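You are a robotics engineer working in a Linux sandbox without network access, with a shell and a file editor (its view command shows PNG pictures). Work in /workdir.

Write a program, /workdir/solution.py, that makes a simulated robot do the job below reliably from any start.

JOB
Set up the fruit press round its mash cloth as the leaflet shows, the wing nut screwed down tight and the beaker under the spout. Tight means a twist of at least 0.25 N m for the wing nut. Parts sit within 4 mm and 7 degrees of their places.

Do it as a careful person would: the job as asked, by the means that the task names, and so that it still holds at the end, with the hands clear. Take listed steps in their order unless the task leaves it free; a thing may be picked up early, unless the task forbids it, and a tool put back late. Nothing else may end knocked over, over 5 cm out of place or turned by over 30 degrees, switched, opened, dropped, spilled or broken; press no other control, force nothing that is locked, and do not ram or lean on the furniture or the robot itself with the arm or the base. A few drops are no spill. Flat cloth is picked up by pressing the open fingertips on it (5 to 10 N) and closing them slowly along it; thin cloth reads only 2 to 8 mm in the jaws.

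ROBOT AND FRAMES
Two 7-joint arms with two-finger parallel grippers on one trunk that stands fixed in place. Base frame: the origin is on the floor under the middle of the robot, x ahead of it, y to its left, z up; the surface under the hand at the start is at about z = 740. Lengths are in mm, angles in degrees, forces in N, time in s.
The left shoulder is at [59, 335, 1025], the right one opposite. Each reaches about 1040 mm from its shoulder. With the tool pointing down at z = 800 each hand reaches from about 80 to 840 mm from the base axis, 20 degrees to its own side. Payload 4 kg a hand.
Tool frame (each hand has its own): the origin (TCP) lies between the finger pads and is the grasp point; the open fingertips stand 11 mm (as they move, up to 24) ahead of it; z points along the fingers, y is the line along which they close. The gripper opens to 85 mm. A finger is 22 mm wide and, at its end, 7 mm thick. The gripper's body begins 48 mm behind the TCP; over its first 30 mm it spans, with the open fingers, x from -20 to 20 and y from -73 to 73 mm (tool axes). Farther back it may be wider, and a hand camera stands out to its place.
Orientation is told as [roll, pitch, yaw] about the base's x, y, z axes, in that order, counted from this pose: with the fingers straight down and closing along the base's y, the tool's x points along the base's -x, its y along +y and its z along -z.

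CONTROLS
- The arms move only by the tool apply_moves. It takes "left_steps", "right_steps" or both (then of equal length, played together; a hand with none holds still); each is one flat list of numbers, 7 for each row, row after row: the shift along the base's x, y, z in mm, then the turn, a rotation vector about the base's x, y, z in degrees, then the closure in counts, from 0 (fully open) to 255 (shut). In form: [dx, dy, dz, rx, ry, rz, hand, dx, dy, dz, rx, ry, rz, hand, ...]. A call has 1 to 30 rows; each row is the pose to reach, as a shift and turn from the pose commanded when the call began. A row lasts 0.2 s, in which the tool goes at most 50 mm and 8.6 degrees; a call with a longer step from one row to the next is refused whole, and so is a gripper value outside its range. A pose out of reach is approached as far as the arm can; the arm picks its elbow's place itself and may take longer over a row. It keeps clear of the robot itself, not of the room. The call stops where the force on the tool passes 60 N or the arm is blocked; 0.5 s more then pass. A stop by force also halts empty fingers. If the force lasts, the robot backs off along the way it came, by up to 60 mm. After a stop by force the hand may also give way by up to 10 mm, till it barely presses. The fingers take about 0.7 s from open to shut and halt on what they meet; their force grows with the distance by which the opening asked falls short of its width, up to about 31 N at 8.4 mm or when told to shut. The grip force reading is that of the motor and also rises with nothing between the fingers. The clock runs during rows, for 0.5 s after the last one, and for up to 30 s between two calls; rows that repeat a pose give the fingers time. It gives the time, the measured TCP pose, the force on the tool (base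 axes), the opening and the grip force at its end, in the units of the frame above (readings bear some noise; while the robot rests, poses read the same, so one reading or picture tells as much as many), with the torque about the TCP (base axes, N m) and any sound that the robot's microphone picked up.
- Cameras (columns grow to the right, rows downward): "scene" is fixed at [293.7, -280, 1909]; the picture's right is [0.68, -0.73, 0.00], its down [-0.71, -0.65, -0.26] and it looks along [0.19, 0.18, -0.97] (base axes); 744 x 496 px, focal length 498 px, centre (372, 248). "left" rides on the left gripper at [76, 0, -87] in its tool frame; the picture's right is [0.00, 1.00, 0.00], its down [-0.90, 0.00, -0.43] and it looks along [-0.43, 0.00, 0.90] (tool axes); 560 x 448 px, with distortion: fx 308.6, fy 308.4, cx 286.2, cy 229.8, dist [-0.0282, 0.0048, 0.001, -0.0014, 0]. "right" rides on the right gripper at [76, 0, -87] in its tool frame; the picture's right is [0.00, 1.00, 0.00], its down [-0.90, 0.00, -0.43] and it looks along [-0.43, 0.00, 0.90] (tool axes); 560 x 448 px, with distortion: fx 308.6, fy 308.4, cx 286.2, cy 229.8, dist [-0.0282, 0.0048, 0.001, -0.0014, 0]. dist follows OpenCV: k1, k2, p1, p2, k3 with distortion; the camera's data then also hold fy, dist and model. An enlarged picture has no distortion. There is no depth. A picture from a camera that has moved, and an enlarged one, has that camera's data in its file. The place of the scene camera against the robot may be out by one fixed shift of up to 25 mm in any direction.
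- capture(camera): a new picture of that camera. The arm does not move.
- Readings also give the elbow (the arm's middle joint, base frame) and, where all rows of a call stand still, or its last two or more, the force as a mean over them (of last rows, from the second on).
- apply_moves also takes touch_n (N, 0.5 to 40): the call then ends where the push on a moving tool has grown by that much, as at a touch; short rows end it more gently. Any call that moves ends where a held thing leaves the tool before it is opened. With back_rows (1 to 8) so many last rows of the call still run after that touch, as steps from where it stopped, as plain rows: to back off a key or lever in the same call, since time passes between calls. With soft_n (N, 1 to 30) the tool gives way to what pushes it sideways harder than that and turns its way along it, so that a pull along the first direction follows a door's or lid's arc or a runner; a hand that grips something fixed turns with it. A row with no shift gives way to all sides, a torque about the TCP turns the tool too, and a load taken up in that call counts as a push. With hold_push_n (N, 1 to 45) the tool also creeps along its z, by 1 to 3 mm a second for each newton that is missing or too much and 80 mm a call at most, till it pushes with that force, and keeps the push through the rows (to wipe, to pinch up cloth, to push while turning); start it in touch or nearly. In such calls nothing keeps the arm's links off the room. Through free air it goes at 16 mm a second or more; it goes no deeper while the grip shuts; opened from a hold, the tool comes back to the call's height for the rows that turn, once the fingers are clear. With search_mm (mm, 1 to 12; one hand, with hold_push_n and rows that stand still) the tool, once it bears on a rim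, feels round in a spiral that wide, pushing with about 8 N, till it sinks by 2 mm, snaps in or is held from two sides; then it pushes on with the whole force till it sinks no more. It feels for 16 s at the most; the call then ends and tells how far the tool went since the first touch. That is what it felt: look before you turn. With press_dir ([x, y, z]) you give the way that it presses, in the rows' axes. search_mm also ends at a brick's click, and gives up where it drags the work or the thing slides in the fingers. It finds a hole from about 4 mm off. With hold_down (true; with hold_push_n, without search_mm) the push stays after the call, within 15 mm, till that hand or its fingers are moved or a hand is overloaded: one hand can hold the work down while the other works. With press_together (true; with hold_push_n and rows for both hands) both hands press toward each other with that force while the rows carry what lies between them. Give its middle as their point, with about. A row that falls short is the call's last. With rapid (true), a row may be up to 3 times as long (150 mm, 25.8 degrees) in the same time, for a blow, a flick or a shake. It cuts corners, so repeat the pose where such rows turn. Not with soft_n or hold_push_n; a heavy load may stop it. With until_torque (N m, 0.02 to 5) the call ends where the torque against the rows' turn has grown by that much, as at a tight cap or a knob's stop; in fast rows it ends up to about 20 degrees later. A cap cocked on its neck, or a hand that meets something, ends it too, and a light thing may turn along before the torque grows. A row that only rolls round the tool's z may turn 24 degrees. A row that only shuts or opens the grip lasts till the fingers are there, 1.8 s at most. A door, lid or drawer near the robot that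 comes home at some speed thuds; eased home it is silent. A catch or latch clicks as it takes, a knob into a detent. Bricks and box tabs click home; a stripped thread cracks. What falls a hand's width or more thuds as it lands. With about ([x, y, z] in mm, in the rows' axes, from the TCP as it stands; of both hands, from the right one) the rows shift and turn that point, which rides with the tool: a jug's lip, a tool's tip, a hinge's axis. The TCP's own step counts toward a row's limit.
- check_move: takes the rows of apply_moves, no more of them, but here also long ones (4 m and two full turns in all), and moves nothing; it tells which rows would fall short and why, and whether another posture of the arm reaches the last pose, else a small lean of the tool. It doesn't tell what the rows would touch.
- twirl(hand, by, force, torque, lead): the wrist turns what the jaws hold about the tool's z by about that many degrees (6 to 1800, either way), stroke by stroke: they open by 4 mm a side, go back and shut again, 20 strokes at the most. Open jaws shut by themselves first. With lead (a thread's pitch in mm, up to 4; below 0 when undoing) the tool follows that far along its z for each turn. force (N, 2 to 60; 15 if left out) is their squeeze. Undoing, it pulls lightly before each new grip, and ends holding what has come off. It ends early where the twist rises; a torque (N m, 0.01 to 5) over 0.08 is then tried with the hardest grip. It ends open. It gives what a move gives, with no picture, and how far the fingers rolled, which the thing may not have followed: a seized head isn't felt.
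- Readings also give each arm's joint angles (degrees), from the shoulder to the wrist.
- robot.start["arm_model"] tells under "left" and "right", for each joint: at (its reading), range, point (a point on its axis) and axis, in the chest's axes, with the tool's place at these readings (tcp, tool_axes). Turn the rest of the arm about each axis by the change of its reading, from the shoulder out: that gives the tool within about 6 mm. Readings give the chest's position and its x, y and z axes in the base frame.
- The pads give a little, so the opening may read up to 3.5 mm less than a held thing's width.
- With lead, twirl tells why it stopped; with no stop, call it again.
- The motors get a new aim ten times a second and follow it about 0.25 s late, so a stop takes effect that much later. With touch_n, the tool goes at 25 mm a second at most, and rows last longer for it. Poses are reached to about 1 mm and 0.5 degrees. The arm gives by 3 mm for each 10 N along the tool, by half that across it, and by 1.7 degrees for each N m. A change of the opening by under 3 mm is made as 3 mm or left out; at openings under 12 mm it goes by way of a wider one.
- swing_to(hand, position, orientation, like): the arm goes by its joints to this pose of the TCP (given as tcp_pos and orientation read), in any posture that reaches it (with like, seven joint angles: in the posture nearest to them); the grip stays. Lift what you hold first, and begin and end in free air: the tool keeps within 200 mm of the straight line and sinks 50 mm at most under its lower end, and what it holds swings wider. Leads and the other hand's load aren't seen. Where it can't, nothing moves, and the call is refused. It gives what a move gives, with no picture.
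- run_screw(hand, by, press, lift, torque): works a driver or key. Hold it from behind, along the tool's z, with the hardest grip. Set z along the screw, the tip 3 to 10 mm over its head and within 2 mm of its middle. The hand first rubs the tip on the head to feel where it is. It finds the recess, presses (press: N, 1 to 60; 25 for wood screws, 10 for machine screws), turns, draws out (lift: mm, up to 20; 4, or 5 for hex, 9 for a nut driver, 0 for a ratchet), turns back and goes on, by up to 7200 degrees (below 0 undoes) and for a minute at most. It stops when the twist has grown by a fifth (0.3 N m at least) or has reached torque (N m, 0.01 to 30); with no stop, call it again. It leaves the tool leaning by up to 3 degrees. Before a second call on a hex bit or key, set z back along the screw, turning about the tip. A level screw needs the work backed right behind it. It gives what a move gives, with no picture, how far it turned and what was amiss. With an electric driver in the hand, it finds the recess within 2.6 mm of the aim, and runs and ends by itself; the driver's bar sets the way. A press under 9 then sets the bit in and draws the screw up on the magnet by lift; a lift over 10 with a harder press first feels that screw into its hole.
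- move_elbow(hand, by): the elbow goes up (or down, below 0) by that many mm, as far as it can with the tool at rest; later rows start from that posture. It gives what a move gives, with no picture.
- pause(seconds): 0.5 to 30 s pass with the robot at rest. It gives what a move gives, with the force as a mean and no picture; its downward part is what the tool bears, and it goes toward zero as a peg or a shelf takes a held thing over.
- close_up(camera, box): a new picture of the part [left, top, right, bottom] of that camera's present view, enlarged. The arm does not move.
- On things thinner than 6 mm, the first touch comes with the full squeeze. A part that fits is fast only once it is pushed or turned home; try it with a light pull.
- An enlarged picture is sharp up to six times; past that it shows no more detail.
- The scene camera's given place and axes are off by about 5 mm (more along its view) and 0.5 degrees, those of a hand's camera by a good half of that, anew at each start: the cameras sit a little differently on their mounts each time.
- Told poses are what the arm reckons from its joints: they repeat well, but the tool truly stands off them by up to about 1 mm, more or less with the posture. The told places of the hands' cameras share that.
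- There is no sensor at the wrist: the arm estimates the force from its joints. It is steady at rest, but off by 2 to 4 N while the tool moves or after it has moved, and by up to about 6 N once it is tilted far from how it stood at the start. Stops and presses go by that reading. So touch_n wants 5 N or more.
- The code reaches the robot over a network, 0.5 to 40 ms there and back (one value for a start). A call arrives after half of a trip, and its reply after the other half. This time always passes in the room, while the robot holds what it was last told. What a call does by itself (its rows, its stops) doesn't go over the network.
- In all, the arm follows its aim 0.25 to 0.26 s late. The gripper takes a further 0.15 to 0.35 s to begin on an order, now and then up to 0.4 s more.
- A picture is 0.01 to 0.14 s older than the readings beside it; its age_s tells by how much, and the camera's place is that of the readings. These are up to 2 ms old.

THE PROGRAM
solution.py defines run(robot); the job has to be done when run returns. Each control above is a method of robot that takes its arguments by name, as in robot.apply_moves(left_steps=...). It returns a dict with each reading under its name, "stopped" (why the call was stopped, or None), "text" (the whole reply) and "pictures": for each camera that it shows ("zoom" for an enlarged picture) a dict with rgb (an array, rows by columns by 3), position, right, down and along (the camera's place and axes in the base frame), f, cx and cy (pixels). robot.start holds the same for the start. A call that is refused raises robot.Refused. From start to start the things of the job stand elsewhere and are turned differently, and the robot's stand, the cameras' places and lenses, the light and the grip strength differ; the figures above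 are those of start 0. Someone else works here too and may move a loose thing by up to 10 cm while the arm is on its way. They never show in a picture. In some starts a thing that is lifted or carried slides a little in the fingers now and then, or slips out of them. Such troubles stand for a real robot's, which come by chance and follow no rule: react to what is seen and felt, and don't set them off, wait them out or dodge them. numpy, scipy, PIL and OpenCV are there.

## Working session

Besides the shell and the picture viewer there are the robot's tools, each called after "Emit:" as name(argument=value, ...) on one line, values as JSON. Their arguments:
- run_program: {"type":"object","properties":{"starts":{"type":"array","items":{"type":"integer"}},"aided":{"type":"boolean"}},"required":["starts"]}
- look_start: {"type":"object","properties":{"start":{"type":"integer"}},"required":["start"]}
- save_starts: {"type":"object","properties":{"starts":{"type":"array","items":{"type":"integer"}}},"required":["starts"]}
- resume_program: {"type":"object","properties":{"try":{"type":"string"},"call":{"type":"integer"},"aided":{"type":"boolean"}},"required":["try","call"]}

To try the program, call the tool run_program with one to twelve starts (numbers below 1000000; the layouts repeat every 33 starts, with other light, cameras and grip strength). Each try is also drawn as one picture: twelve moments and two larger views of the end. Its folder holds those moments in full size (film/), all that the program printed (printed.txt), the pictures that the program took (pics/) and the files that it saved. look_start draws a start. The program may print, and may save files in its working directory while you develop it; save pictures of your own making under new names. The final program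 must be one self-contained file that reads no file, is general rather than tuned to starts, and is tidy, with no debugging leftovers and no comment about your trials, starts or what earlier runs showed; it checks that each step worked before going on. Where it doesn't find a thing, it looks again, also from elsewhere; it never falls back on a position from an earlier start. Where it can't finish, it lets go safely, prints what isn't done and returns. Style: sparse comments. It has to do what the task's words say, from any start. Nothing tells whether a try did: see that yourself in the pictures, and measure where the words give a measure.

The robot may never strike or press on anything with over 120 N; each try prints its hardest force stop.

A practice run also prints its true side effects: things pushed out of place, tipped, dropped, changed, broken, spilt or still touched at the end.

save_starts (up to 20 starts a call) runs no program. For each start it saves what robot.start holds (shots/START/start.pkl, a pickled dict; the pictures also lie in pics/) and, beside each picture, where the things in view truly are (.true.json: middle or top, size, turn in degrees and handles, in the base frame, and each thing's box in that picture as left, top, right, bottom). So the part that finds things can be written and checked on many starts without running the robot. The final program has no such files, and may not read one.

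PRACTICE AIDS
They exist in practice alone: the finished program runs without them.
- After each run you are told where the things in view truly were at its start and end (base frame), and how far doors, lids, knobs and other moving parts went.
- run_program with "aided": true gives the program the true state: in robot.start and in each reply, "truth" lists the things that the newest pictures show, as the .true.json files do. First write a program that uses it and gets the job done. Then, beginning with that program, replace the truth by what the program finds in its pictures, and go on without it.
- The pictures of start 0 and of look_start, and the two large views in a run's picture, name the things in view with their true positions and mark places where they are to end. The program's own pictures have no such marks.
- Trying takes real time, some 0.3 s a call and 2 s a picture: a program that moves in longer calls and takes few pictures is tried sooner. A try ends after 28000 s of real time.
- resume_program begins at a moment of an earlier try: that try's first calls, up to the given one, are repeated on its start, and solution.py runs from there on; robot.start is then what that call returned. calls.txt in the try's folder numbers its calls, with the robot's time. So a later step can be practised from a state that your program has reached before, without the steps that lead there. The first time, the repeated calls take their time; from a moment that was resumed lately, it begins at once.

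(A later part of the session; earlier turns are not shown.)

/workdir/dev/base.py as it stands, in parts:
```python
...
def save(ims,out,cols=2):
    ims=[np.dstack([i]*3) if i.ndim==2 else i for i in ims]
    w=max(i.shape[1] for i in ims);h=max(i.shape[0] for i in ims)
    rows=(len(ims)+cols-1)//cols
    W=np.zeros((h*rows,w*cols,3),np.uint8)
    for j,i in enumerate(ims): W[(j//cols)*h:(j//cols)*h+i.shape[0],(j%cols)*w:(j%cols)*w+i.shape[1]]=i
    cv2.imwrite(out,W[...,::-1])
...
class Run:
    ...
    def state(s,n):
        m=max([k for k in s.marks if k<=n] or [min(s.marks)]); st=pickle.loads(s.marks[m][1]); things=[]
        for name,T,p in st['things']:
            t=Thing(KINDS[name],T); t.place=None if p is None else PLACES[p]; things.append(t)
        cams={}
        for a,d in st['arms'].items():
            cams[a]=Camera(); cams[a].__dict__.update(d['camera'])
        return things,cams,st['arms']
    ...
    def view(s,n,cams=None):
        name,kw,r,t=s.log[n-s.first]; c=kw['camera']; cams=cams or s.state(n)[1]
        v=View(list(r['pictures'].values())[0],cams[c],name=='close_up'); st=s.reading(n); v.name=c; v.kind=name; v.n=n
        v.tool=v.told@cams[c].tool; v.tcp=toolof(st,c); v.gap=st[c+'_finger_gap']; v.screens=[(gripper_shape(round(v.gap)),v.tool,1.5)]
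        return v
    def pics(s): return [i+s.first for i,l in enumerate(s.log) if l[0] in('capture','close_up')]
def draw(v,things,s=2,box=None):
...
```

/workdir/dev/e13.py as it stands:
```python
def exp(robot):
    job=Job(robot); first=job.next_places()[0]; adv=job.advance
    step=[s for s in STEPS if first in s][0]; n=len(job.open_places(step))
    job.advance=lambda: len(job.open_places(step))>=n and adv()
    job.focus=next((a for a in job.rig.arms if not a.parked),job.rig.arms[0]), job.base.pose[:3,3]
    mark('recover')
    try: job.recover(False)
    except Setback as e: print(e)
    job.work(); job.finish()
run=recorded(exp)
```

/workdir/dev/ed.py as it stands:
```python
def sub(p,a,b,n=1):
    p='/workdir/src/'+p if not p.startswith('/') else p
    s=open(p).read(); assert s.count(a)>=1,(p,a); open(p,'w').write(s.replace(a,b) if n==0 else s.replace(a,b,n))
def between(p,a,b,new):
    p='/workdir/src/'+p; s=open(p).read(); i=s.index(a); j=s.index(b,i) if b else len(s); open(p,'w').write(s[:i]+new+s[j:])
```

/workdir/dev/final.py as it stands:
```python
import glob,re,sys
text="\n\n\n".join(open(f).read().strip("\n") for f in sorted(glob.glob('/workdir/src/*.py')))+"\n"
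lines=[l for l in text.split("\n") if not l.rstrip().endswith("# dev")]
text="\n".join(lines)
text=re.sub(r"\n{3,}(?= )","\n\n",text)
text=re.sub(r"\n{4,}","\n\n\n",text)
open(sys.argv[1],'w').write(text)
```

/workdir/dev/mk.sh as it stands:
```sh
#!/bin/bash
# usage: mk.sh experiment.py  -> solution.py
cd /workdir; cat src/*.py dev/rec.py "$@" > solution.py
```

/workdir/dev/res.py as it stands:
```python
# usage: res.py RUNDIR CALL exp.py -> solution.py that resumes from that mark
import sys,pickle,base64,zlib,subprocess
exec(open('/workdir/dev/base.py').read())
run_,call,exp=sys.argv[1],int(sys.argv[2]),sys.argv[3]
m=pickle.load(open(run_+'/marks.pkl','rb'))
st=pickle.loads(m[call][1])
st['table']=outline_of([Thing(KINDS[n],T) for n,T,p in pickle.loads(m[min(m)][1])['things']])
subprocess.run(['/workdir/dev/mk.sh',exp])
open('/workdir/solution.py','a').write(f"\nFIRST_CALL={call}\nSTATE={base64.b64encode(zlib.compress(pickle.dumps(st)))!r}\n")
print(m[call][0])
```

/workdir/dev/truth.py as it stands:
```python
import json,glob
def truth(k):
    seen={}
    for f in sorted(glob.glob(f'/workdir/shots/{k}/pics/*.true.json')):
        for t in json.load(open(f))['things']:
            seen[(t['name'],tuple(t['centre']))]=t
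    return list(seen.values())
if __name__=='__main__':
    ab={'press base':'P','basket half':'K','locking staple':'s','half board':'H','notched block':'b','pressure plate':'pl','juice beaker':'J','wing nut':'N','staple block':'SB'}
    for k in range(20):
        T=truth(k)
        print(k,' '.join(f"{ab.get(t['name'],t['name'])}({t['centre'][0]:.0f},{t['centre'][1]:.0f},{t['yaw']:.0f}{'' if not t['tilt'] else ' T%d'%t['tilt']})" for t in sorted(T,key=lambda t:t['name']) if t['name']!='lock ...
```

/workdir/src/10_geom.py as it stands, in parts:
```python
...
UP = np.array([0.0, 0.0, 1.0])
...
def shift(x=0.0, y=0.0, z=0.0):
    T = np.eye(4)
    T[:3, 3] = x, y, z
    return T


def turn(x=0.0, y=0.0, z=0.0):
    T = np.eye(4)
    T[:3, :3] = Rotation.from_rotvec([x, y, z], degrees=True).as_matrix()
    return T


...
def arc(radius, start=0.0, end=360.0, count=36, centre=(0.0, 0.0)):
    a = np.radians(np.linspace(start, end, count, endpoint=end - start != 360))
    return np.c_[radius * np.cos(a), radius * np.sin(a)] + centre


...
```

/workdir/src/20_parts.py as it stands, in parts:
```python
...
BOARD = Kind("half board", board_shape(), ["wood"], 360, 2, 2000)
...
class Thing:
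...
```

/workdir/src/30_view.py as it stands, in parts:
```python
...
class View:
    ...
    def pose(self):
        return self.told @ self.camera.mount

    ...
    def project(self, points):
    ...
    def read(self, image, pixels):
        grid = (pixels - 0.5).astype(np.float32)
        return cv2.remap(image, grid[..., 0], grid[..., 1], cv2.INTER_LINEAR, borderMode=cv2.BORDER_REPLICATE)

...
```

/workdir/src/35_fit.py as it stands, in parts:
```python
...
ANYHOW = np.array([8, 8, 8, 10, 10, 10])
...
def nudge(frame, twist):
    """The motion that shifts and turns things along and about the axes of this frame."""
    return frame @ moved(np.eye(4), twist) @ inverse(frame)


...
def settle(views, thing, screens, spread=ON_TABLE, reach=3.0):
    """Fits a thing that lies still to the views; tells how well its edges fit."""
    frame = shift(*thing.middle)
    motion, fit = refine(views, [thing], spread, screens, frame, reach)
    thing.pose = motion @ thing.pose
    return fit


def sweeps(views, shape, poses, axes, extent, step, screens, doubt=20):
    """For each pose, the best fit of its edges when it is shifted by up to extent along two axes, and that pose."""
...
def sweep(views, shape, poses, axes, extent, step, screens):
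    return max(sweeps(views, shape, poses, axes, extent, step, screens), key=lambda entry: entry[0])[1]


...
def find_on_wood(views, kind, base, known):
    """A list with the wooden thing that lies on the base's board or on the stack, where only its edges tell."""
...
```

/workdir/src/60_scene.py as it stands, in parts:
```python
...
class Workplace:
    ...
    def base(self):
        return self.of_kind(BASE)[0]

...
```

```bash
cd /workdir && cat src/35_fit.py
```

```text
# ---------------------------------------------------------------- fitting shapes to pictures

ON_TABLE = np.array([8, 8, 0.1, 0.03, 0.03, 8])
ANYHOW = np.array([8, 8, 8, 10, 10, 10])
SURENESS = 0.1  # mm: one picture never places a thing better than this, however many edges it shows


def edge_pull(view, shape, pose, index, blur):
    """How far each edge sample is from an edge of the picture, its weight, and how that changes as it moves."""
    points = apply(pose, shape.points[index])
    scale = view.scale(apply(pose, shape.middle))
    blur = max(blur * scale, 0.9)
    reach = int(2.2 * blur + 3)
    pixels, across, strength, brightness = view.profiles(shape, pose, index, reach)
    before, middle, after = strength[:, :-2], strength[:, 1:-1], strength[:, 2:]
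    peaks = np.where((middle >= before) & (middle > after), ramp(middle / np.sqrt(brightness[:, 1:-1]), 0.12, 1.2), 0)
    offsets = np.arange(1 - reach, reach) + np.clip(
        0.5 * (before - after) / np.minimum(before - 2 * middle + after, -1e-6), -0.5, 0.5)
    votes = np.sqrt(peaks) * np.exp(-0.5 * (offsets / blur) ** 2)
    best = np.arange(len(index)), votes.argmax(1)
    trust = votes[best] ** 2 / (votes.sum(1) + 0.05)
    length = np.minimum(shape.lengths[index] * scale / 10, 1)
    weights = trust * length / (0.15 + 0.25 * blur ** 2 + (0.15 * scale) ** 2)
    weights /= 1 + weights.sum() * (SURENESS * scale) ** 2
    slopes = np.stack([((view.project(points + 0.05 * e) - pixels) * across).sum(1) for e in np.eye(3)], 1) / 0.05
    return offsets[best], weights, slopes, points, votes[best]


def twist_rows(slopes, points, frame):
    return np.c_[slopes @ frame[:3, :3], np.radians(np.cross(points - frame[:3, 3], slopes)) @ frame[:3, :3]]


def nudge(frame, twist):
    """The motion that shifts and turns things along and about the axes of this frame."""
    return frame @ moved(np.eye(4), twist) @ inverse(frame)


def refine(views, things, spread, screens, frame, reach=3.0, twist=np.zeros(6)):
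    """The motion, within spread along the frame's axes, that fits these things' edges best, and the fit."""
    for step, blur in enumerate(np.r_[np.geomspace(reach, 0.35, 6), 0.35]):
        motion = nudge(frame, twist)
        if step in (0, 3):
            seen = [(view, thing, view.visible(thing.shape, motion @ thing.pose, screens + screens_of(things, thing)))
                    for view in views for thing in things]
        normal, target, votes = np.diag(1 / spread ** 2), -twist / spread ** 2, []
        for view, thing, index in seen:
            if len(index) > 3:
                offsets, weights, slopes, points, vote = edge_pull(view, thing.shape, motion @ thing.pose, index, blur)
                rows = twist_rows(slopes, points, shift(*(frame[:3, :3] @ twist[:3])) @ frame)
                normal, target = normal + rows.T @ (rows * weights[:, None]), target + rows.T @ (weights * offsets)
                votes.append(vote)
        if not votes:
            return np.eye(4), 0.0
        twist = twist + np.linalg.solve(normal, target)
    return nudge(frame, twist), np.concatenate(votes).mean()


def settle(views, thing, screens, spread=ON_TABLE, reach=3.0):
    """Fits a thing that lies still to the views; tells how well its edges fit."""
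    frame = shift(*thing.middle)
    motion, fit = refine(views, [thing], spread, screens, frame, reach)
    thing.pose = motion @ thing.pose
    return fit


def sweeps(views, shape, poses, axes, extent, step, screens, doubt=20):
    """For each pose, the best fit of its edges when it is shifted by up to extent along two axes, and that pose."""
    offsets = np.arange(-extent, extent + 0.1, step)
    shifts = np.stack(np.meshgrid(offsets, offsets), -1).reshape(-1, 2) @ axes
    for pose in poses:
        total, count = np.zeros(len(shifts)), doubt
        for view in views:
            index = view.visible(shape, pose, screens)
            index = index[::1 + len(index) // 200]
            if len(index):
                points = apply(pose, shape.points[index])
                along = view.project(points + 0.5 * shape.tangents[index] @ pose[:3, :3].T) - view.project(points)
                ways = np.round(np.arctan2(along[:, 1], along[:, 0]) * 8 / np.pi).astype(int) % 8
                maps = view.edge_maps(int(np.clip(0.6 * step * view.scale(apply(pose, shape.middle)), 1, 8)))
                pixels = view.project(points + shifts[:, None]).clip(0, [view.width - 1, view.height - 1]).astype(int)
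                total, count = total + maps[ways, pixels[..., 1], pixels[..., 0]].sum(1), count + len(index)
        yield total.max() / count / 255, shift(*shifts[total.argmax()]) @ pose


def sweep(views, shape, poses, axes, extent, step, screens):
    return max(sweeps(views, shape, poses, axes, extent, step, screens), key=lambda entry: entry[0])[1]


def sweep_table(views, thing, screens, extent, angle, step=2.0):
    about = shift(*thing.middle)
    poses = [nudge(about, [0, 0, 0, 0, 0, yaw]) @ thing.pose for yaw in range(-angle, angle + 1, 6)]
    thing.pose = sweep(views, thing.shape, poses, np.eye(3)[:2], extent, step, screens)


def calibrate(views, things, slack=0.0):
    """Fits the cameras' mounts together with the poses of the things, which may show up to slack out of place."""
    cameras = list(dict.fromkeys(view.camera for view in views))
    seen = []
    for view, (k, thing) in itertools.product(views, enumerate(things)):
        screens = screens_of(things, thing)
        index = view.visible(thing.shape, thing.pose, screens)
        if len(index) > 20:
            shown = thing.pose
            if slack:
                shown = sweep([view], thing.shape, [shown], view.pose[:3, :2].T, slack, 1.5, screens)
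            seen.append((view, k, index, shown[:3, 3] - thing.pose[:3, 3]))
    spread = np.r_[np.tile([3, 3, 5, 0.4, 0.4, 0.4], len(cameras)), np.tile(ON_TABLE, len(things))]
    total = np.zeros(len(spread))
    for step, blur in enumerate((2.5, 3.0, 2.5, 2.0, 1.5, 1.0, 0.7, 0.5, 0.35, 0.35)):
        normal, target = np.diag(1 / spread ** 2), -total / spread ** 2
        frames = [shift(*thing.pose[:3, 3]) for thing in things]
        for view, k, index, lead in seen:
            lead = lead * (step == 0)
            shown = shift(*lead) @ things[k].pose
            offsets, weights, slopes, points, _ = edge_pull(view, things[k].shape, shown, index, blur)
            rows = np.c_[-twist_rows(slopes, points, view.pose), twist_rows(slopes, points, frames[k])]
            columns = (6 * np.array([[cameras.index(view.camera)], [len(cameras) + k]]) + np.arange(6)).ravel()
            normal[np.ix_(columns, columns)] += rows.T @ (rows * weights[:, None])
            target[columns] += rows.T @ (weights * (offsets + slopes @ lead))
        changes = np.linalg.solve(normal, target)
        total += changes
        for camera, change in zip(cameras, changes.reshape(-1, 6)):
            camera.mount = camera.mount @ moved(np.eye(4), change)
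        for thing, frame, change in zip(things, frames, changes.reshape(-1, 6)[len(cameras):]):
            thing.pose = nudge(frame, change) @ thing.pose


def screens_of(things, but=None):
    return [(thing.shape, thing.pose, 0.3) for thing in things if thing is not but]


# ---------------------------------------------------------------- finding things by colour and outline

class Patch:
    """The part of a view round some pixels, shrunk so that outlines can be matched against it quickly."""

    def __init__(self, view, kind, free, pixel, scale, slack=0.0):
        self.view, self.kind = view, kind
        self.scale = min(1.0, 40 / (kind.shape.radius * scale))
        self.half = int(1.45 * kind.shape.radius * scale * self.scale) + 6
        self.slack = int(slack * self.scale)
        size = 2 * (self.half + self.slack)
        warp = np.c_[np.eye(2) * self.scale, size / 2 - 0.5 + (0.5 - np.asarray(pixel)) * self.scale]

        def cut(image):
            return cv2.warpAffine(cv2.GaussianBlur(image, (0, 0), 0.4 / self.scale), warp, (size, size))

        self.pixel, self.free = np.asarray(pixel), cut(free)
        self.maps = {paint: cut(view.colour(paint) * free) for paint in kind.paints}

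    def masks(self, pose):
        inks = [1 + (self.kind.paints.index(p) + 1 if p in self.kind.paints else 0) for p in self.kind.shape.paints]
        canvas = np.zeros((2 * self.half,) * 2, np.uint8)
        corner = self.view.project(apply(pose, self.kind.shape.middle)) - self.half / self.scale
        self.view.paint(self.kind.shape, pose, canvas, inks, self.scale, corner)
        near = cv2.dilate((canvas > 0).astype(np.float32), np.ones((3, 3), np.uint8))
        ring = cv2.dilate(near, np.ones((7, 7), np.uint8)) - near
        return [(canvas == k + 2).astype(np.float32) for k in range(len(self.kind.paints))], ring

    def match(self, pose):
        """The best score that this pose reaches when shifted, and the pixel at which its middle then shows."""
        masks, ring = self.masks(pose)
        area = sum(mask.sum() for mask in masks) + 1e-6
        score = sum(cv2.matchTemplate(2 * self.maps[paint] - self.free, mask, cv2.TM_CCORR)
                    for paint, mask in zip(self.kind.paints, masks)) / area
        score -= cv2.matchTemplate(sum(self.maps.values()), ring, cv2.TM_CCORR) / (ring.sum() + 1e-6)
        _, best, _, place = cv2.minMaxLoc(score)
        return best, self.pixel + (np.array(place) - self.slack) / self.scale

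    def best_upright(self, middle, yaws):
        """Score, heading and middle of the best match of an upright thing near this middle."""
        score, pixel, yaw = max(((*self.match(centred(self.kind, middle, turn(z=yaw))), yaw) for yaw in yaws),
                                key=lambda found: found[0])
        return score, yaw, self.view.at_height(pixel, middle[2])


def centred(kind, middle, orientation):
    return shift(*middle) @ orientation @ shift(*-kind.shape.middle)


def colour_fit(views, kind, pose, screens):
    """How well the colours in and round the outline fit, and in how many whole views that was seen."""
    middle, total, count = apply(pose, kind.shape.middle), 0.0, 0.0
    marks = apply(pose, 0.8 * kind.marks + 0.2 * kind.marks.mean(0))
    for view in views:
        if (middle - view.eye) @ view.pose[:3, 2] > 40 and view.inside(view.project(middle), -60):
            in_front = [screen for screen in screens if view.hidden(marks, [screen]).mean() > 0.15]
            free = view.clear_of(in_front) * view.clear_of(screens, kind.paints)
            patch = Patch(view, kind, free, view.project(middle), view.scale(middle))
            masks, ring = patch.masks(pose)
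            shown = sum((mask * patch.free).sum() for mask in masks)
            if shown > 3:
                inside = sum((mask * patch.maps[paint]).sum() for paint, mask in zip(kind.paints, masks)) / shown
                outside = (ring * sum(patch.maps.values())).sum() / max((ring * patch.free).sum(), 0.3 * ring.sum())
                share = (shown / sum(mask.sum() for mask in masks)) ** 2
                total, count = total + share * (inside - outside), count + share
    return total / max(count, 1e-6), count


def within_bounds(point):
    return 280 < point[0] < 1100 and abs(point[1]) < 800 and TABLE - 15 < point[2] < TABLE + 260


def sightings(view, kind, screens):
    """Scores and poses of the likeliest upright place of this kind in each patch of its colour."""
    free = view.clear_of(screens)
    for pixel, length, area in view.blobs(kind.paints[0], free):
        middle = view.at_height(pixel, TABLE + kind.shape.middle[2])
        scale = view.scale(middle)
        if within_bounds(middle) and area > kind.least_area * scale ** 2:
            size = kind.shape.radius * scale
            patch = Patch(view, kind, free, pixel, scale, max(length / 2 - 0.4 * size, 0.7 * size))
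            score, yaw, middle = patch.best_upright(middle, range(0, kind.period, 15))
            if score > 0.15:
                score, yaw, middle = patch.best_upright(middle, range(yaw - 9, yaw + 10, 3))
                yield score, centred(kind, middle, turn(z=yaw))


def merit(views, thing, screens, edges):
    """A score for a find, from the fit of its edges and of its colours."""
    colours, shown = colour_fit(views, thing.kind, thing.pose, screens)
    note(f"  {thing.kind.name} {thing.middle.round()} {heading(thing.pose):.0f} t{tilt(thing.pose):.0f} e{edges:.2f} c{colours:.2f} n{shown:.1f}")  # dev
    return edges * colours * min(shown / 0.5, 1)


def find(views, kind, count, known):
    """Up to count things of this kind that stand on the table in these views, besides the known ones."""
    found = []
    while len(found) < count:
        screens, scored = screens_of(known + found), []
        seen = [sighting for view in views for sighting in sightings(view, kind, screens)]
        for _, pose in sorted(seen, key=lambda sighting: -sighting[0])[:10 * count]:
            if not any(alike(kind, pose, other.pose) for _, other in scored):
                thing = Thing(kind, pose)
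                if kind is NUT:
                    sweep_table(views, thing, screens, 14, 24)
                edges = settle(views, thing, screens, reach=2 if kind is NUT else 5)
                scored.append((merit(views, thing, screens, edges), thing))
        before = len(found)
        for score, thing in sorted(scored, key=lambda entry: -entry[0]):
            if score > kind.least_score and len(found) < count and not any(overlap(thing, t) for t in known + found):
                found.append(thing)
        if len(found) == before:
            break
    return found


def crossing(eyes, rays, guess):
    """The point nearest to these lines of sight; along lines that all run one way, the guess decides."""
    across = np.eye(3) - np.asarray(rays)[:, :, None] * np.asarray(rays)[:, None]
    pull = np.einsum("nij,nj->i", across, eyes)
    return np.linalg.solve(across.sum(0) + 1e-3 * np.eye(3), pull + 1e-3 * np.asarray(guess))


def stray_points(views, kind, screens, near):
    """Points at which the kind's colour shows though no known thing accounts for it, the likeliest first."""
    seen = []
    for view in views:
        for pixel, _, area in view.blobs(kind.paints[0], view.clear_of(screens, kind.paints)):
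            low = view.at_height(pixel, TABLE + 10)
            if 0.5 * kind.least_area < area / view.scale(low) ** 2 < 8 * kind.shape.radius ** 2:
                seen.append((view.eye, view.ray(pixel), low))
    eyes, rays, lows = np.reshape(seen, (-1, 3, 3)).transpose(1, 0, 2)
    pairs = [[i, j] for i, j in itertools.combinations(range(len(seen)), 2) if (eyes[i] != eyes[j]).any()]
    points = list(filter(within_bounds, [*lows, *(crossing(eyes[k], rays[k], lows[k[0]]) for k in pairs)]))

    def support(point):
        misses = np.linalg.norm(np.cross(point - eyes, rays), axis=1) / (0.3 * kind.shape.radius + 2)
        return np.exp(-misses ** 2).sum() - np.linalg.norm((point - near)[:2]) / 300 - (point[2] - TABLE) / 250

    apart = []
    for point in sorted(points, key=support, reverse=True):
        if all(np.linalg.norm((point - other)[:2]) > kind.shape.radius + 25 for other in apart):
            apart.append(point)
    return apart


def orientations(kind):
    for slope in np.arange(0, 181, 22.5):
        count = max(1, round(16 * np.sin(np.radians(slope))))
        for yaw, spin in itertools.product(np.arange(count) * 360 / count, np.arange(0, kind.period, 22.5)):
            yield turn(z=yaw) @ turn(x=slope) @ turn(z=spin)


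def stray_poses(views, kind, point, screens):
    """Poses near this point, turned any way, whose outlines suit the colours in the views."""
    patches = [Patch(view, kind, view.clear_of(screens, kind.paints), view.project(point), view.scale(point),
                     kind.shape.radius * view.scale(point)) for view in views]

    def placed(middle, orientation):
        scores, pixels = zip(*(patch.match(centred(kind, middle, orientation)) for patch in patches))
        eyes, rays = [view.eye for view in views], [view.ray(pixel) for view, pixel in zip(views, pixels)]
        middle = crossing(eyes, rays, middle)
        miss = np.linalg.norm(np.cross(middle - eyes, rays), axis=1).mean()
        return np.mean(scores) - miss / kind.shape.radius, middle, orientation

    starts = []
    for found in sorted((placed(point, T) for T in orientations(kind)), key=lambda found: -found[0]):
        if len(starts) < 12 and not any(alike(kind, found[2], other[2], np.inf, 35) for other in starts):
            starts.append(found)
    for found in starts:
        for angle in (12, 8, 5, 3):
            steps = angle * np.r_[np.zeros((1, 3)), np.eye(3), -np.eye(3)]
            found = max((placed(found[1], turn(*step) @ found[2]) for step in steps), key=lambda found: found[0])
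        yield centred(kind, *found[1:])


def gap_under(thing, known):
    points = apply(thing.pose, thing.shape.points)
    gaps = [other.shape.distance(apply(inverse(other.pose), points)).min() for other in known]
    return min(points[:, 2].min() - TABLE, *gaps)


def squared(thing, known):
    """A copy of a thing with its steepest axis upright, let down on what is under it."""
    axis = thing.pose[:3, np.abs(thing.pose[2, :3]).argmax()]
    righting = np.degrees(np.arccos(min(abs(axis[2]), 1))) * unit(np.cross(axis * np.sign(axis[2]), UP))
    pivot = shift(*apply(thing.pose, thing.kind.marks.mean(0)))
    square = Thing(thing.kind, nudge(pivot, [0, 0, 0, *righting]) @ thing.pose)
    gap = gap_under(square, known)
    square.pose = raised(square.pose, -gap * (abs(gap) < 6))
    return square


def find_stray(views, kind, point, known, likely):
    """A list with the thing of this kind that lies near this point, any way up or in one of the likely poses."""
    screens, whole = screens_of(known), [view for view in views if not view.enlarged]

    def scored(thing, spread, favour):
        edges = settle(views, thing, screens, spread, 2)
        free = kind is STAPLE or not any(overlap(thing, other) for other in known)
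        return favour * free * edges * merit(whole, thing, screens, edges), thing

    def at_rest(thing):
        for reach in (0.06 * kind.shape.radius + 0.5, 2):
            settle(views, thing, screens, ANYHOW, reach)
        square = squared(thing, known)
        aslant = np.linalg.norm(difference(thing.pose, square.pose)[3:]) > 4
        return [scored(*option) for option in [(square, ON_TABLE, 1.2)] + [(thing, ANYHOW, 1.0)] * int(aslant)
                if -5 < gap_under(option[0], known) < 4]

    options = [scored(Thing(kind, pose), ON_TABLE, 1.2) for pose in likely]
    options += [option for pose in stray_poses(whole, kind, point, screens) for option in at_rest(Thing(kind, pose))]
    for _, rough in sorted(options, key=lambda option: -option[0])[:4]:
        thing = Thing(kind, rough.pose)
        sweep_table(views, thing, screens, 0.3 * kind.shape.radius, 30, 0.04 * kind.shape.radius)
        options += at_rest(thing)
    options = [(score * (1 if thing.toppled else 1.3), thing) for score, thing in options
               if score > 0.5 * kind.least_score]
    return best_of(options)


def best_of(options):
    """A list with the thing of the highest score, if there is any, its pose given as upright as may be."""
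    found = [thing for _, thing in sorted(options, key=lambda option: -option[0])[:1]]
    for thing in found:
        thing.pose = min((thing.pose @ same for same in likenesses(thing.kind)), key=tilt)
    return found


def find_on_wood(views, kind, base, known):
    """A list with the wooden thing that lies on the base's board or on the stack, where only its edges tell."""
    screens, bare, axes = screens_of(known), [view.besides(known) for view in views], base.pose[:3, :2].T
    feet = [(x, y, 14) for x in range(-100, 101, 40) for y in range(-140, 101, 40) if np.hypot(x, y) > 75]
    feet += itertools.product((-20, 20), (-20, 20), CLOTH_TOP + np.array([0, 12, 37]))
    feet += itertools.product((-60, -20, 20, 60), (-60, -20, 20, 60), [CLOTH_TOP + 23])
    rests = [kind.shape.resting(T) for T in [np.eye(4)] + [kind.bed] * (kind is BLOCK)]
    poses = [base.pose @ shift(*foot) @ turn(z=yaw) @ rest
             for foot in feet for rest in rests for yaw in range(0, kind.period, 12)]
    tried, options = [], []
    for _, pose in sorted(sweeps(bare, kind.shape, poses, axes, 20, 4, screens, 200), key=lambda entry: -entry[0])[:80]:
        thing = Thing(kind, pose)
        if len(tried) < 12 and not any(alike(kind, pose, other, 12, 20) for other in tried):
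            tried.append(pose)
            settle(views, thing, screens, ANYHOW, 4)
            square = squared(thing, known)
            aslant = np.linalg.norm(difference(thing.pose, square.pose)[3:]) > 8
            thing, spread = (thing, ANYHOW) if aslant else (square, ON_TABLE)
            edges = settle(views, thing, screens, spread, 2)
            own = next(sweeps(bare, kind.shape, [thing.pose], axes, 0, 1, screens, 200))[0]
            resting = -4 < gap_under(thing, known) < 4 and not any(overlap(thing, other) for other in known)
            note(f"  on wood {kind.name} {thing.middle.round()} {heading(thing.pose):.0f} t{tilt(thing.pose):.0f} e{edges:.2f} u{own:.2f} {resting}")  # dev
            if resting and edges > 0.5 and own > 0.28:
                options.append((edges * own, thing))
    return best_of(options)


def find_leaflet(views, known):
    """The leaflet, by the foot of its sheet in a plan of the table pieced together from the views."""
    grid = np.moveaxis(np.mgrid[620:1120:4, -800:800:4, TABLE:TABLE + 1][..., 0], 0, -1)
    total, count = np.zeros(grid.shape[:2]), 0.5
    for view in views:
        pixels = view.project(grid)
        free = view.read(view.clear_of(screens_of(known)), pixels) * view.inside(pixels)
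        total, count = total + free * (2 * view.read(view.colour("paper"), pixels) - 1), count + free
    plan = (total / count).astype(np.float32)
    pattern = np.zeros((61, 141), np.float32)
    pattern[24:36, 9:132] = -1
    pattern[30:36, 17:124] = 1
    found = []
    for yaw in range(-30, 31, 2):
        turned = cv2.warpAffine(pattern, cv2.getRotationMatrix2D((70, 30), yaw, 1), pattern.shape[::-1])
        scores = cv2.filter2D(plan, -1, turned, borderType=cv2.BORDER_CONSTANT)
        place = grid[np.unravel_index(scores.argmax(), scores.shape)]
        found.append((scores.max(), shift(*place) @ turn(z=yaw)))
    leaflet = Thing(LEAFLET, max(found, key=lambda entry: entry[0])[1])
    fit = settle(views, leaflet, screens_of(known), reach=7)
    note(f"  leaflet {leaflet.pose[:2, 3].round()} {heading(leaflet.pose):.0f} {max(f[0] for f in found):.0f} e{fit:.2f}")  # dev
    return [leaflet] if fit > 0.3 else []


def alike(kind, a, b, distance=10, angle=12):
    middle = shift(*kind.shape.middle)
    steps = [difference(a @ same @ middle, b @ middle) for same in likenesses(kind)]
    return any(np.linalg.norm(s[:3]) < distance and np.linalg.norm(s[3:]) < angle for s in steps)


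def overlap(a, b):
    return any((y.shape.distance(apply(inverse(y.pose) @ x.pose, x.shape.points)) < -1).mean() > 0.04
               for x, y in ((a, b), (b, a))) or a.kind is b.kind and alike(a.kind, a.pose, b.pose)
```

```bash
cd /workdir && cat > /tmp/a.py <<'E'
exec(open('/workdir/dev/base.py').read())
R=Run('051_start15'); things,cams,arms=R.state(162)
held=[a['load'] for a in arms.values()]
things=[t for k,t in enumerate(things) if k not in held]
P=[p for p in R.pics() if p>162][:14]
V=[R.view(p) for p in P]
print([(v.n,v.enlarged) for v in V])
W=[v for v in V if not v.enlarged][:4]
b=Thing(BOARD,shift(643,37,908)@turn(z=-90)@shift(-27.5))
ims=[]
for v in W:
    c=v.project(things[0].pose[:3,3]+160*UP); box=[max(c[0]-110,0),max(c[1]-100,0),c[0]+110,c[1]+100]
    ims+= [draw(v,[b][:0],3,box)]
save(ims,'/tmp/o.png',2)
E
python /tmp/a.py
```

```text
[(165, False), (166, True), (167, True), (169, False), (170, True), (171, True), (174, False), (175, True), (176, True), (179, False), (182, False), (185, False), (187, False), (190, False)]
```

View /tmp/o.png

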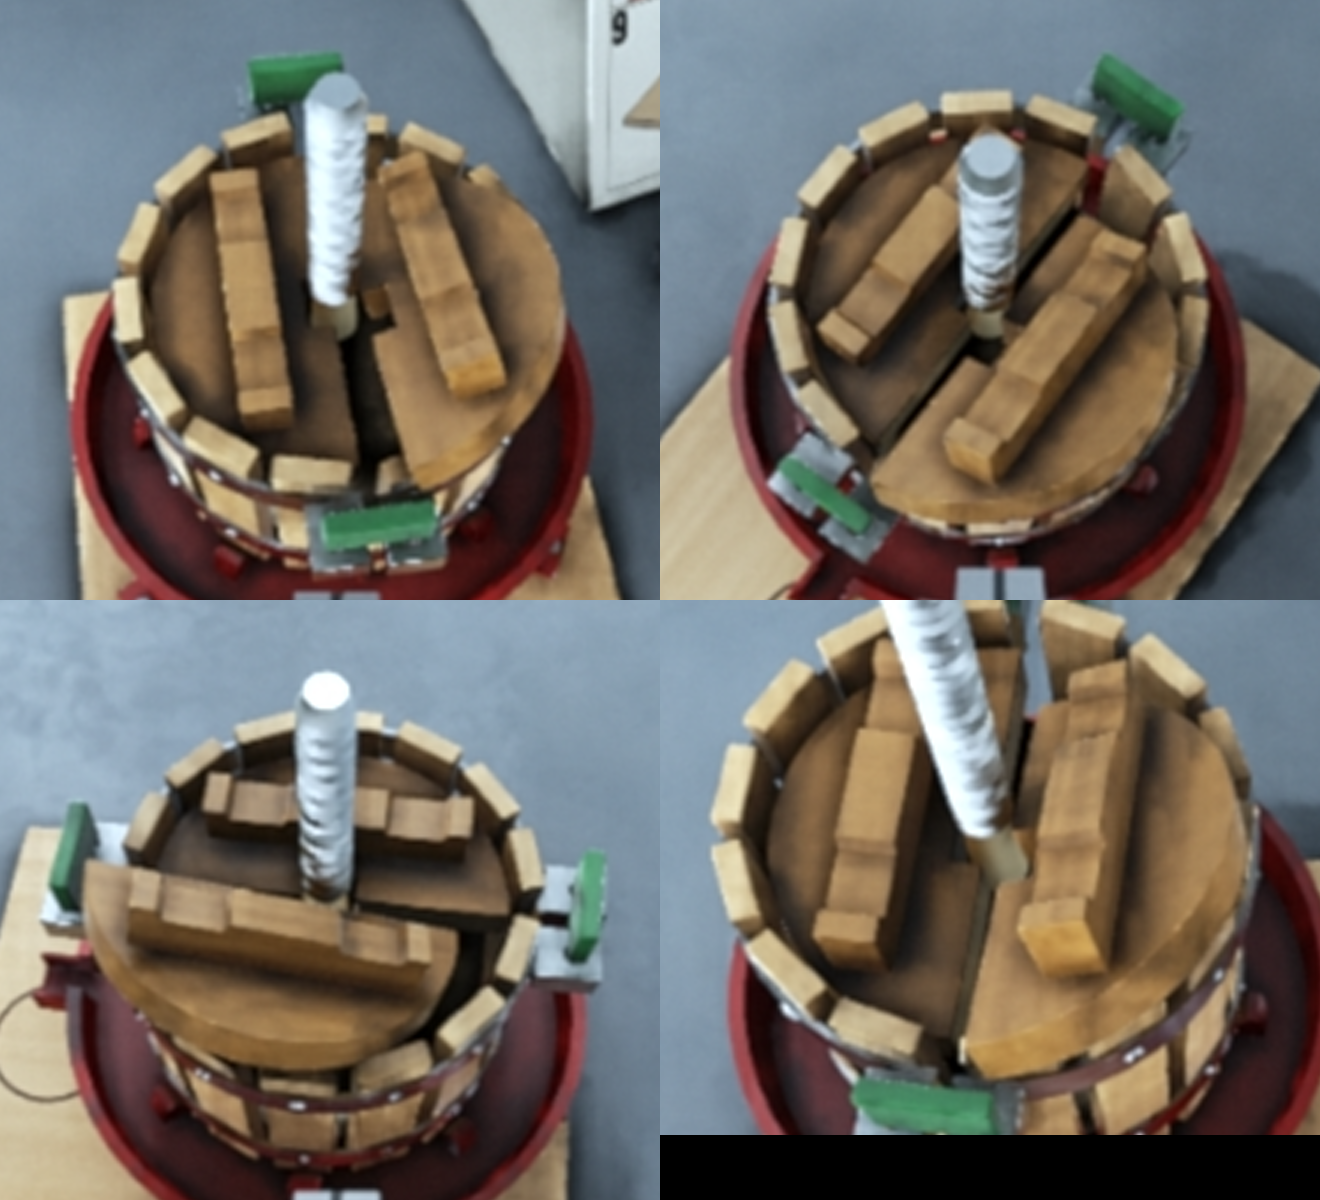

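```bash
cd /workdir && cat > /tmp/ed1.py <<'E'
exec(open('/workdir/dev/ed.py').read())
sub('35_fit.py','''            tried.append(pose)
            settle(views, thing, screens, ANYHOW, 4)
''','''            tried.append(pose)
            tipped = [nudge(shift(*thing.middle), twist) @ pose for twist in twists]
            thing.pose = sweep(bare, kind.shape, tipped, axes, 9, 3, screens, 200)
            settle(views, thing, screens, ANYHOW, 4)
''')
sub('35_fit.py','''    tried, options = [], []
    for _, pose in sorted(sweeps''','''    leans = np.concatenate([np.zeros((1, 2))] + [arc(slope, count=slope // 2) for slope in (12, 24)])
    twists = [[0, 0, z, *lean, 0] for lean in leans for z in (0, -6, 6)]
    tried, options = [], []
    for _, pose in sorted(sweeps''')
sub('35_fit.py','''def sweep(views, shape, poses, axes, extent, step, screens):
    return max(sweeps(views, shape, poses, axes, extent, step, screens), key=lambda entry: entry[0])[1]''','''def sweep(*arguments):
    return max(sweeps(*arguments), key=lambda entry: entry[0])[1]''')
E
python /tmp/ed1.py; cat > dev/t_wood2.py <<'E'
exec(open('/workdir/dev/base.py').read())
lines=[]
def note(*a): lines.append(' '.join(map(str,a)))
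cases=[('051_start15',162),('047_start0',322),('047_start7',161),('051_start3',194),('051_start3',287),('051_start3',358),('051_start20',366),('051_start20',289),('051_start20',161),('051_start10',138),('051_start7',139),('051_start0',208)]
for d,m in cases[int(sys.argv[1])::2]:
    R=Run(d); things,cams,arms=R.state(m); held=[a['load'] for a in arms.values()]
    kind=[t for k,t in enumerate(things) if k in held][0].kind
    things=[t for k,t in enumerate(things) if k not in held]
    V=[v for v in (R.view(p) for p in [p for p in R.pics() if p>m][:11]) if not v.enlarged][:5]
    lines.clear(); t0=time.time()
    F=find_on_wood(V,kind,things[0],things)
    best=sorted(lines,key=lambda l:-float(l.split(' u')[1][:4])*float(l.split(' e')[1][:4]))[:3]
    print(d,m,kind.name,'%.0fs'%(time.time()-t0),'FOUND' if F else '-',[b.split(kind.name)[1] for b in best],flush=True)
E
(python dev/t_wood2.py 0 > /tmp/w0.txt & python dev/t_wood2.py 1 > /tmp/w1.txt; wait); cat /tmp/w0.txt /tmp/w1.txt
```

```text
051_start15 162 half board 70s FOUND [' [645.  37. 921.] -90 t22 e0.69 u0.45 True', ' [645.  37. 921.] -90 t22 e0.69 u0.45 True', ' [663.  95. 893.] 83 t5 e0.45 u0.29 False']
047_start7 161 half board 71s FOUND [' [642.  43. 923.] -100 t0 e0.74 u0.48 True', ' [642.  43. 923.] -100 t0 e0.74 u0.48 True', ' [645.  57. 924.] 79 t27 e0.31 u0.28 True']
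051_start3 287 notched block 51s FOUND [' [527. -72. 761.] -58 t90 e0.78 u0.57 True', ' [526. -72. 766.] -55 t21 e0.41 u0.38 True', ' [510. -10. 761.] -91 t90 e0.39 u0.28 True']
051_start20 366 notched block 57s FOUND [' [579. -21. 919.] 1 t90 e0.67 u0.41 True', ' [577.  55. 913.] 15 t63 e0.42 u0.20 False', ' [558.  27. 919.] 78 t101 e0.38 u0.22 False']
051_start20 161 half board 70s - [' [574.  52. 891.] 92 t22 e0.43 u0.30 False', ' [585.  13. 893.] -66 t18 e0.31 u0.32 False', ' [577.   9. 904.] -92 t20 e0.30 u0.30 False']
051_start7 139 half board 69s - [' [649.  78. 906.] -138 t21 e0.25 u0.25 False', ' [645.  88. 906.] -162 t20 e0.26 u0.23 False', ' [649. 114. 917.] 122 t13 e0.31 u0.19 True']
047_start0 322 half board 69s FOUND [' [ 693. -101.  923.] -101 t0 e0.71 u0.47 True', ' [695. -94. 923.] 79 t0 e0.41 u0.29 True', ' [709. -54. 922.] 66 t0 e0.28 u0.24 False']
051_start3 194 half board 71s FOUND [' [651.  62. 923.] 98 t0 e0.76 u0.47 True', ' [651.  62. 923.] 98 t0 e0.75 u0.47 True', ' [652.  55. 923.] -82 t0 e0.42 u0.29 True']
051_start3 358 notched block 55s FOUND [' [663. -46. 917.] -3 t90 e0.75 u0.44 True', ' [669.  36. 916.] 7 t80 e0.44 u0.19 False', ' [663. -45. 920.] -3 t12 e0.31 u0.25 True']
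051_start20 289 notched block 56s - [' [ 560. -100.  746.] -39 t90 e0.53 u0.46 False', ' [560. -99. 746.] -38 t94 e0.51 u0.45 False', ' [555.  30. 919.] -91 t113 e0.45 u0.27 False']
051_start10 138 half board 70s - [' [515. -46. 906.] -154 t26 e0.26 u0.25 False', ' [513. -37. 908.] -178 t25 e0.24 u0.27 False', ' [518. -22. 917.] 127 t11 e0.26 u0.24 False']
051_start0 208 half board 56s - [' [634. -39. 901.] 178 t13 e0.33 u0.27 False', ' [634. -39. 899.] 178 t11 e0.32 u0.26 False', ' [632. -47. 912.] -159 t0 e0.28 u0.27 False']
```

```bash
cd /workdir && python dev/res.py runs/051_start15 162 dev/e13.py
```

```text
recover
```

Emit:
resume_program(try="051_start15", call=162)

```text
start 15: the program ran to its end; ended at 393 s after 43 calls; force stops 0; side effects: none; picture: runs/052_start15/film.png
truly, at the start (base frame, mm): press base middle [630.0, 71.0, 863.0], turned -96.0 degrees; basket half middle [545.0, 252.0, 786.0], turned -93.0 degrees; locking staple middle [637.0, -181.0, 767.0], turned -104.0 degrees; basket half middle [637.0, 372.0, 786.0], turned 82.0 degrees; locking staple middle [621.0, -243.0, 767.0], turned -104.0 degrees; half board middle [399.0, 95.0, 753.0], turned 55.0 degrees; half board middle [487.0, 394.0, 753.0], turned -173.0 degrees; notched block middle [485.0, -109.0, 750.0], turned -1.0 degrees; notched block middle [558.0, -188.0, 750.0], turned -74.0 degrees; notched block middle [571.0, -367.0, 750.0], turned -60.0 degrees; notched block middle [697.0, -338.0, 750.0], turned 162.0 degrees; pressure plate middle [405.0, -410.0, 750.0], turned -65.0 degrees; juice beaker middle [447.0, -223.0, 766.0], turned -19.0 degrees; wing nut middle [717.0, -152.0, 755.0], turned 80.0 degrees; staple block middle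 [629.0, -212.0, 755.0], turned -104.0 degrees
truly, at the end (base frame, mm): press base middle [630.0, 71.0, 863.0], turned -96.0 degrees; basket half middle [653.0, 35.0, 864.0], turned -97.0 degrees; locking staple middle [733.0, 59.0, 899.0], turned -99.0 degrees; basket half middle [661.0, 101.0, 864.0], turned 84.0 degrees; locking staple middle [583.0, 76.0, 899.0], turned -98.0 degrees; half board middle [654.0, 40.0, 901.0], turned -96.0 degrees; half board middle [661.0, 96.0, 901.0], turned 83.0 degrees; notched block middle [485.0, -109.0, 750.0], turned -1.0 degrees; notched block middle [558.0, -188.0, 750.0], turned -74.0 degrees; notched block middle [571.0, -367.0, 750.0], turned -60.0 degrees; notched block middle [697.0, -338.0, 750.0], turned 162.0 degrees; pressure plate middle [405.0, -410.0, 750.0], turned -65.0 degrees; juice beaker middle [447.0, -223.0, 766.0], turned -19.0 degrees; wing nut middle [717.0, -152.0, 755.0], turned 80.0 degrees
Not done: lower block, lower block, upper block, upper block, pressure plate, wing nut, beaker, tightening the wing nut
MB 267 calls 205 real time 148 cpu 76
```

```bash
cd /workdir && cp -r src keep/src_052 && python dev/final.py solution.py && python dev/lint.py solution.py; awk 'length>120' solution.py; wc solution.py; cp solution.py keep/final2.py
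```

```text
unused def run 2660
  2668  16345 133371 solution.py
```

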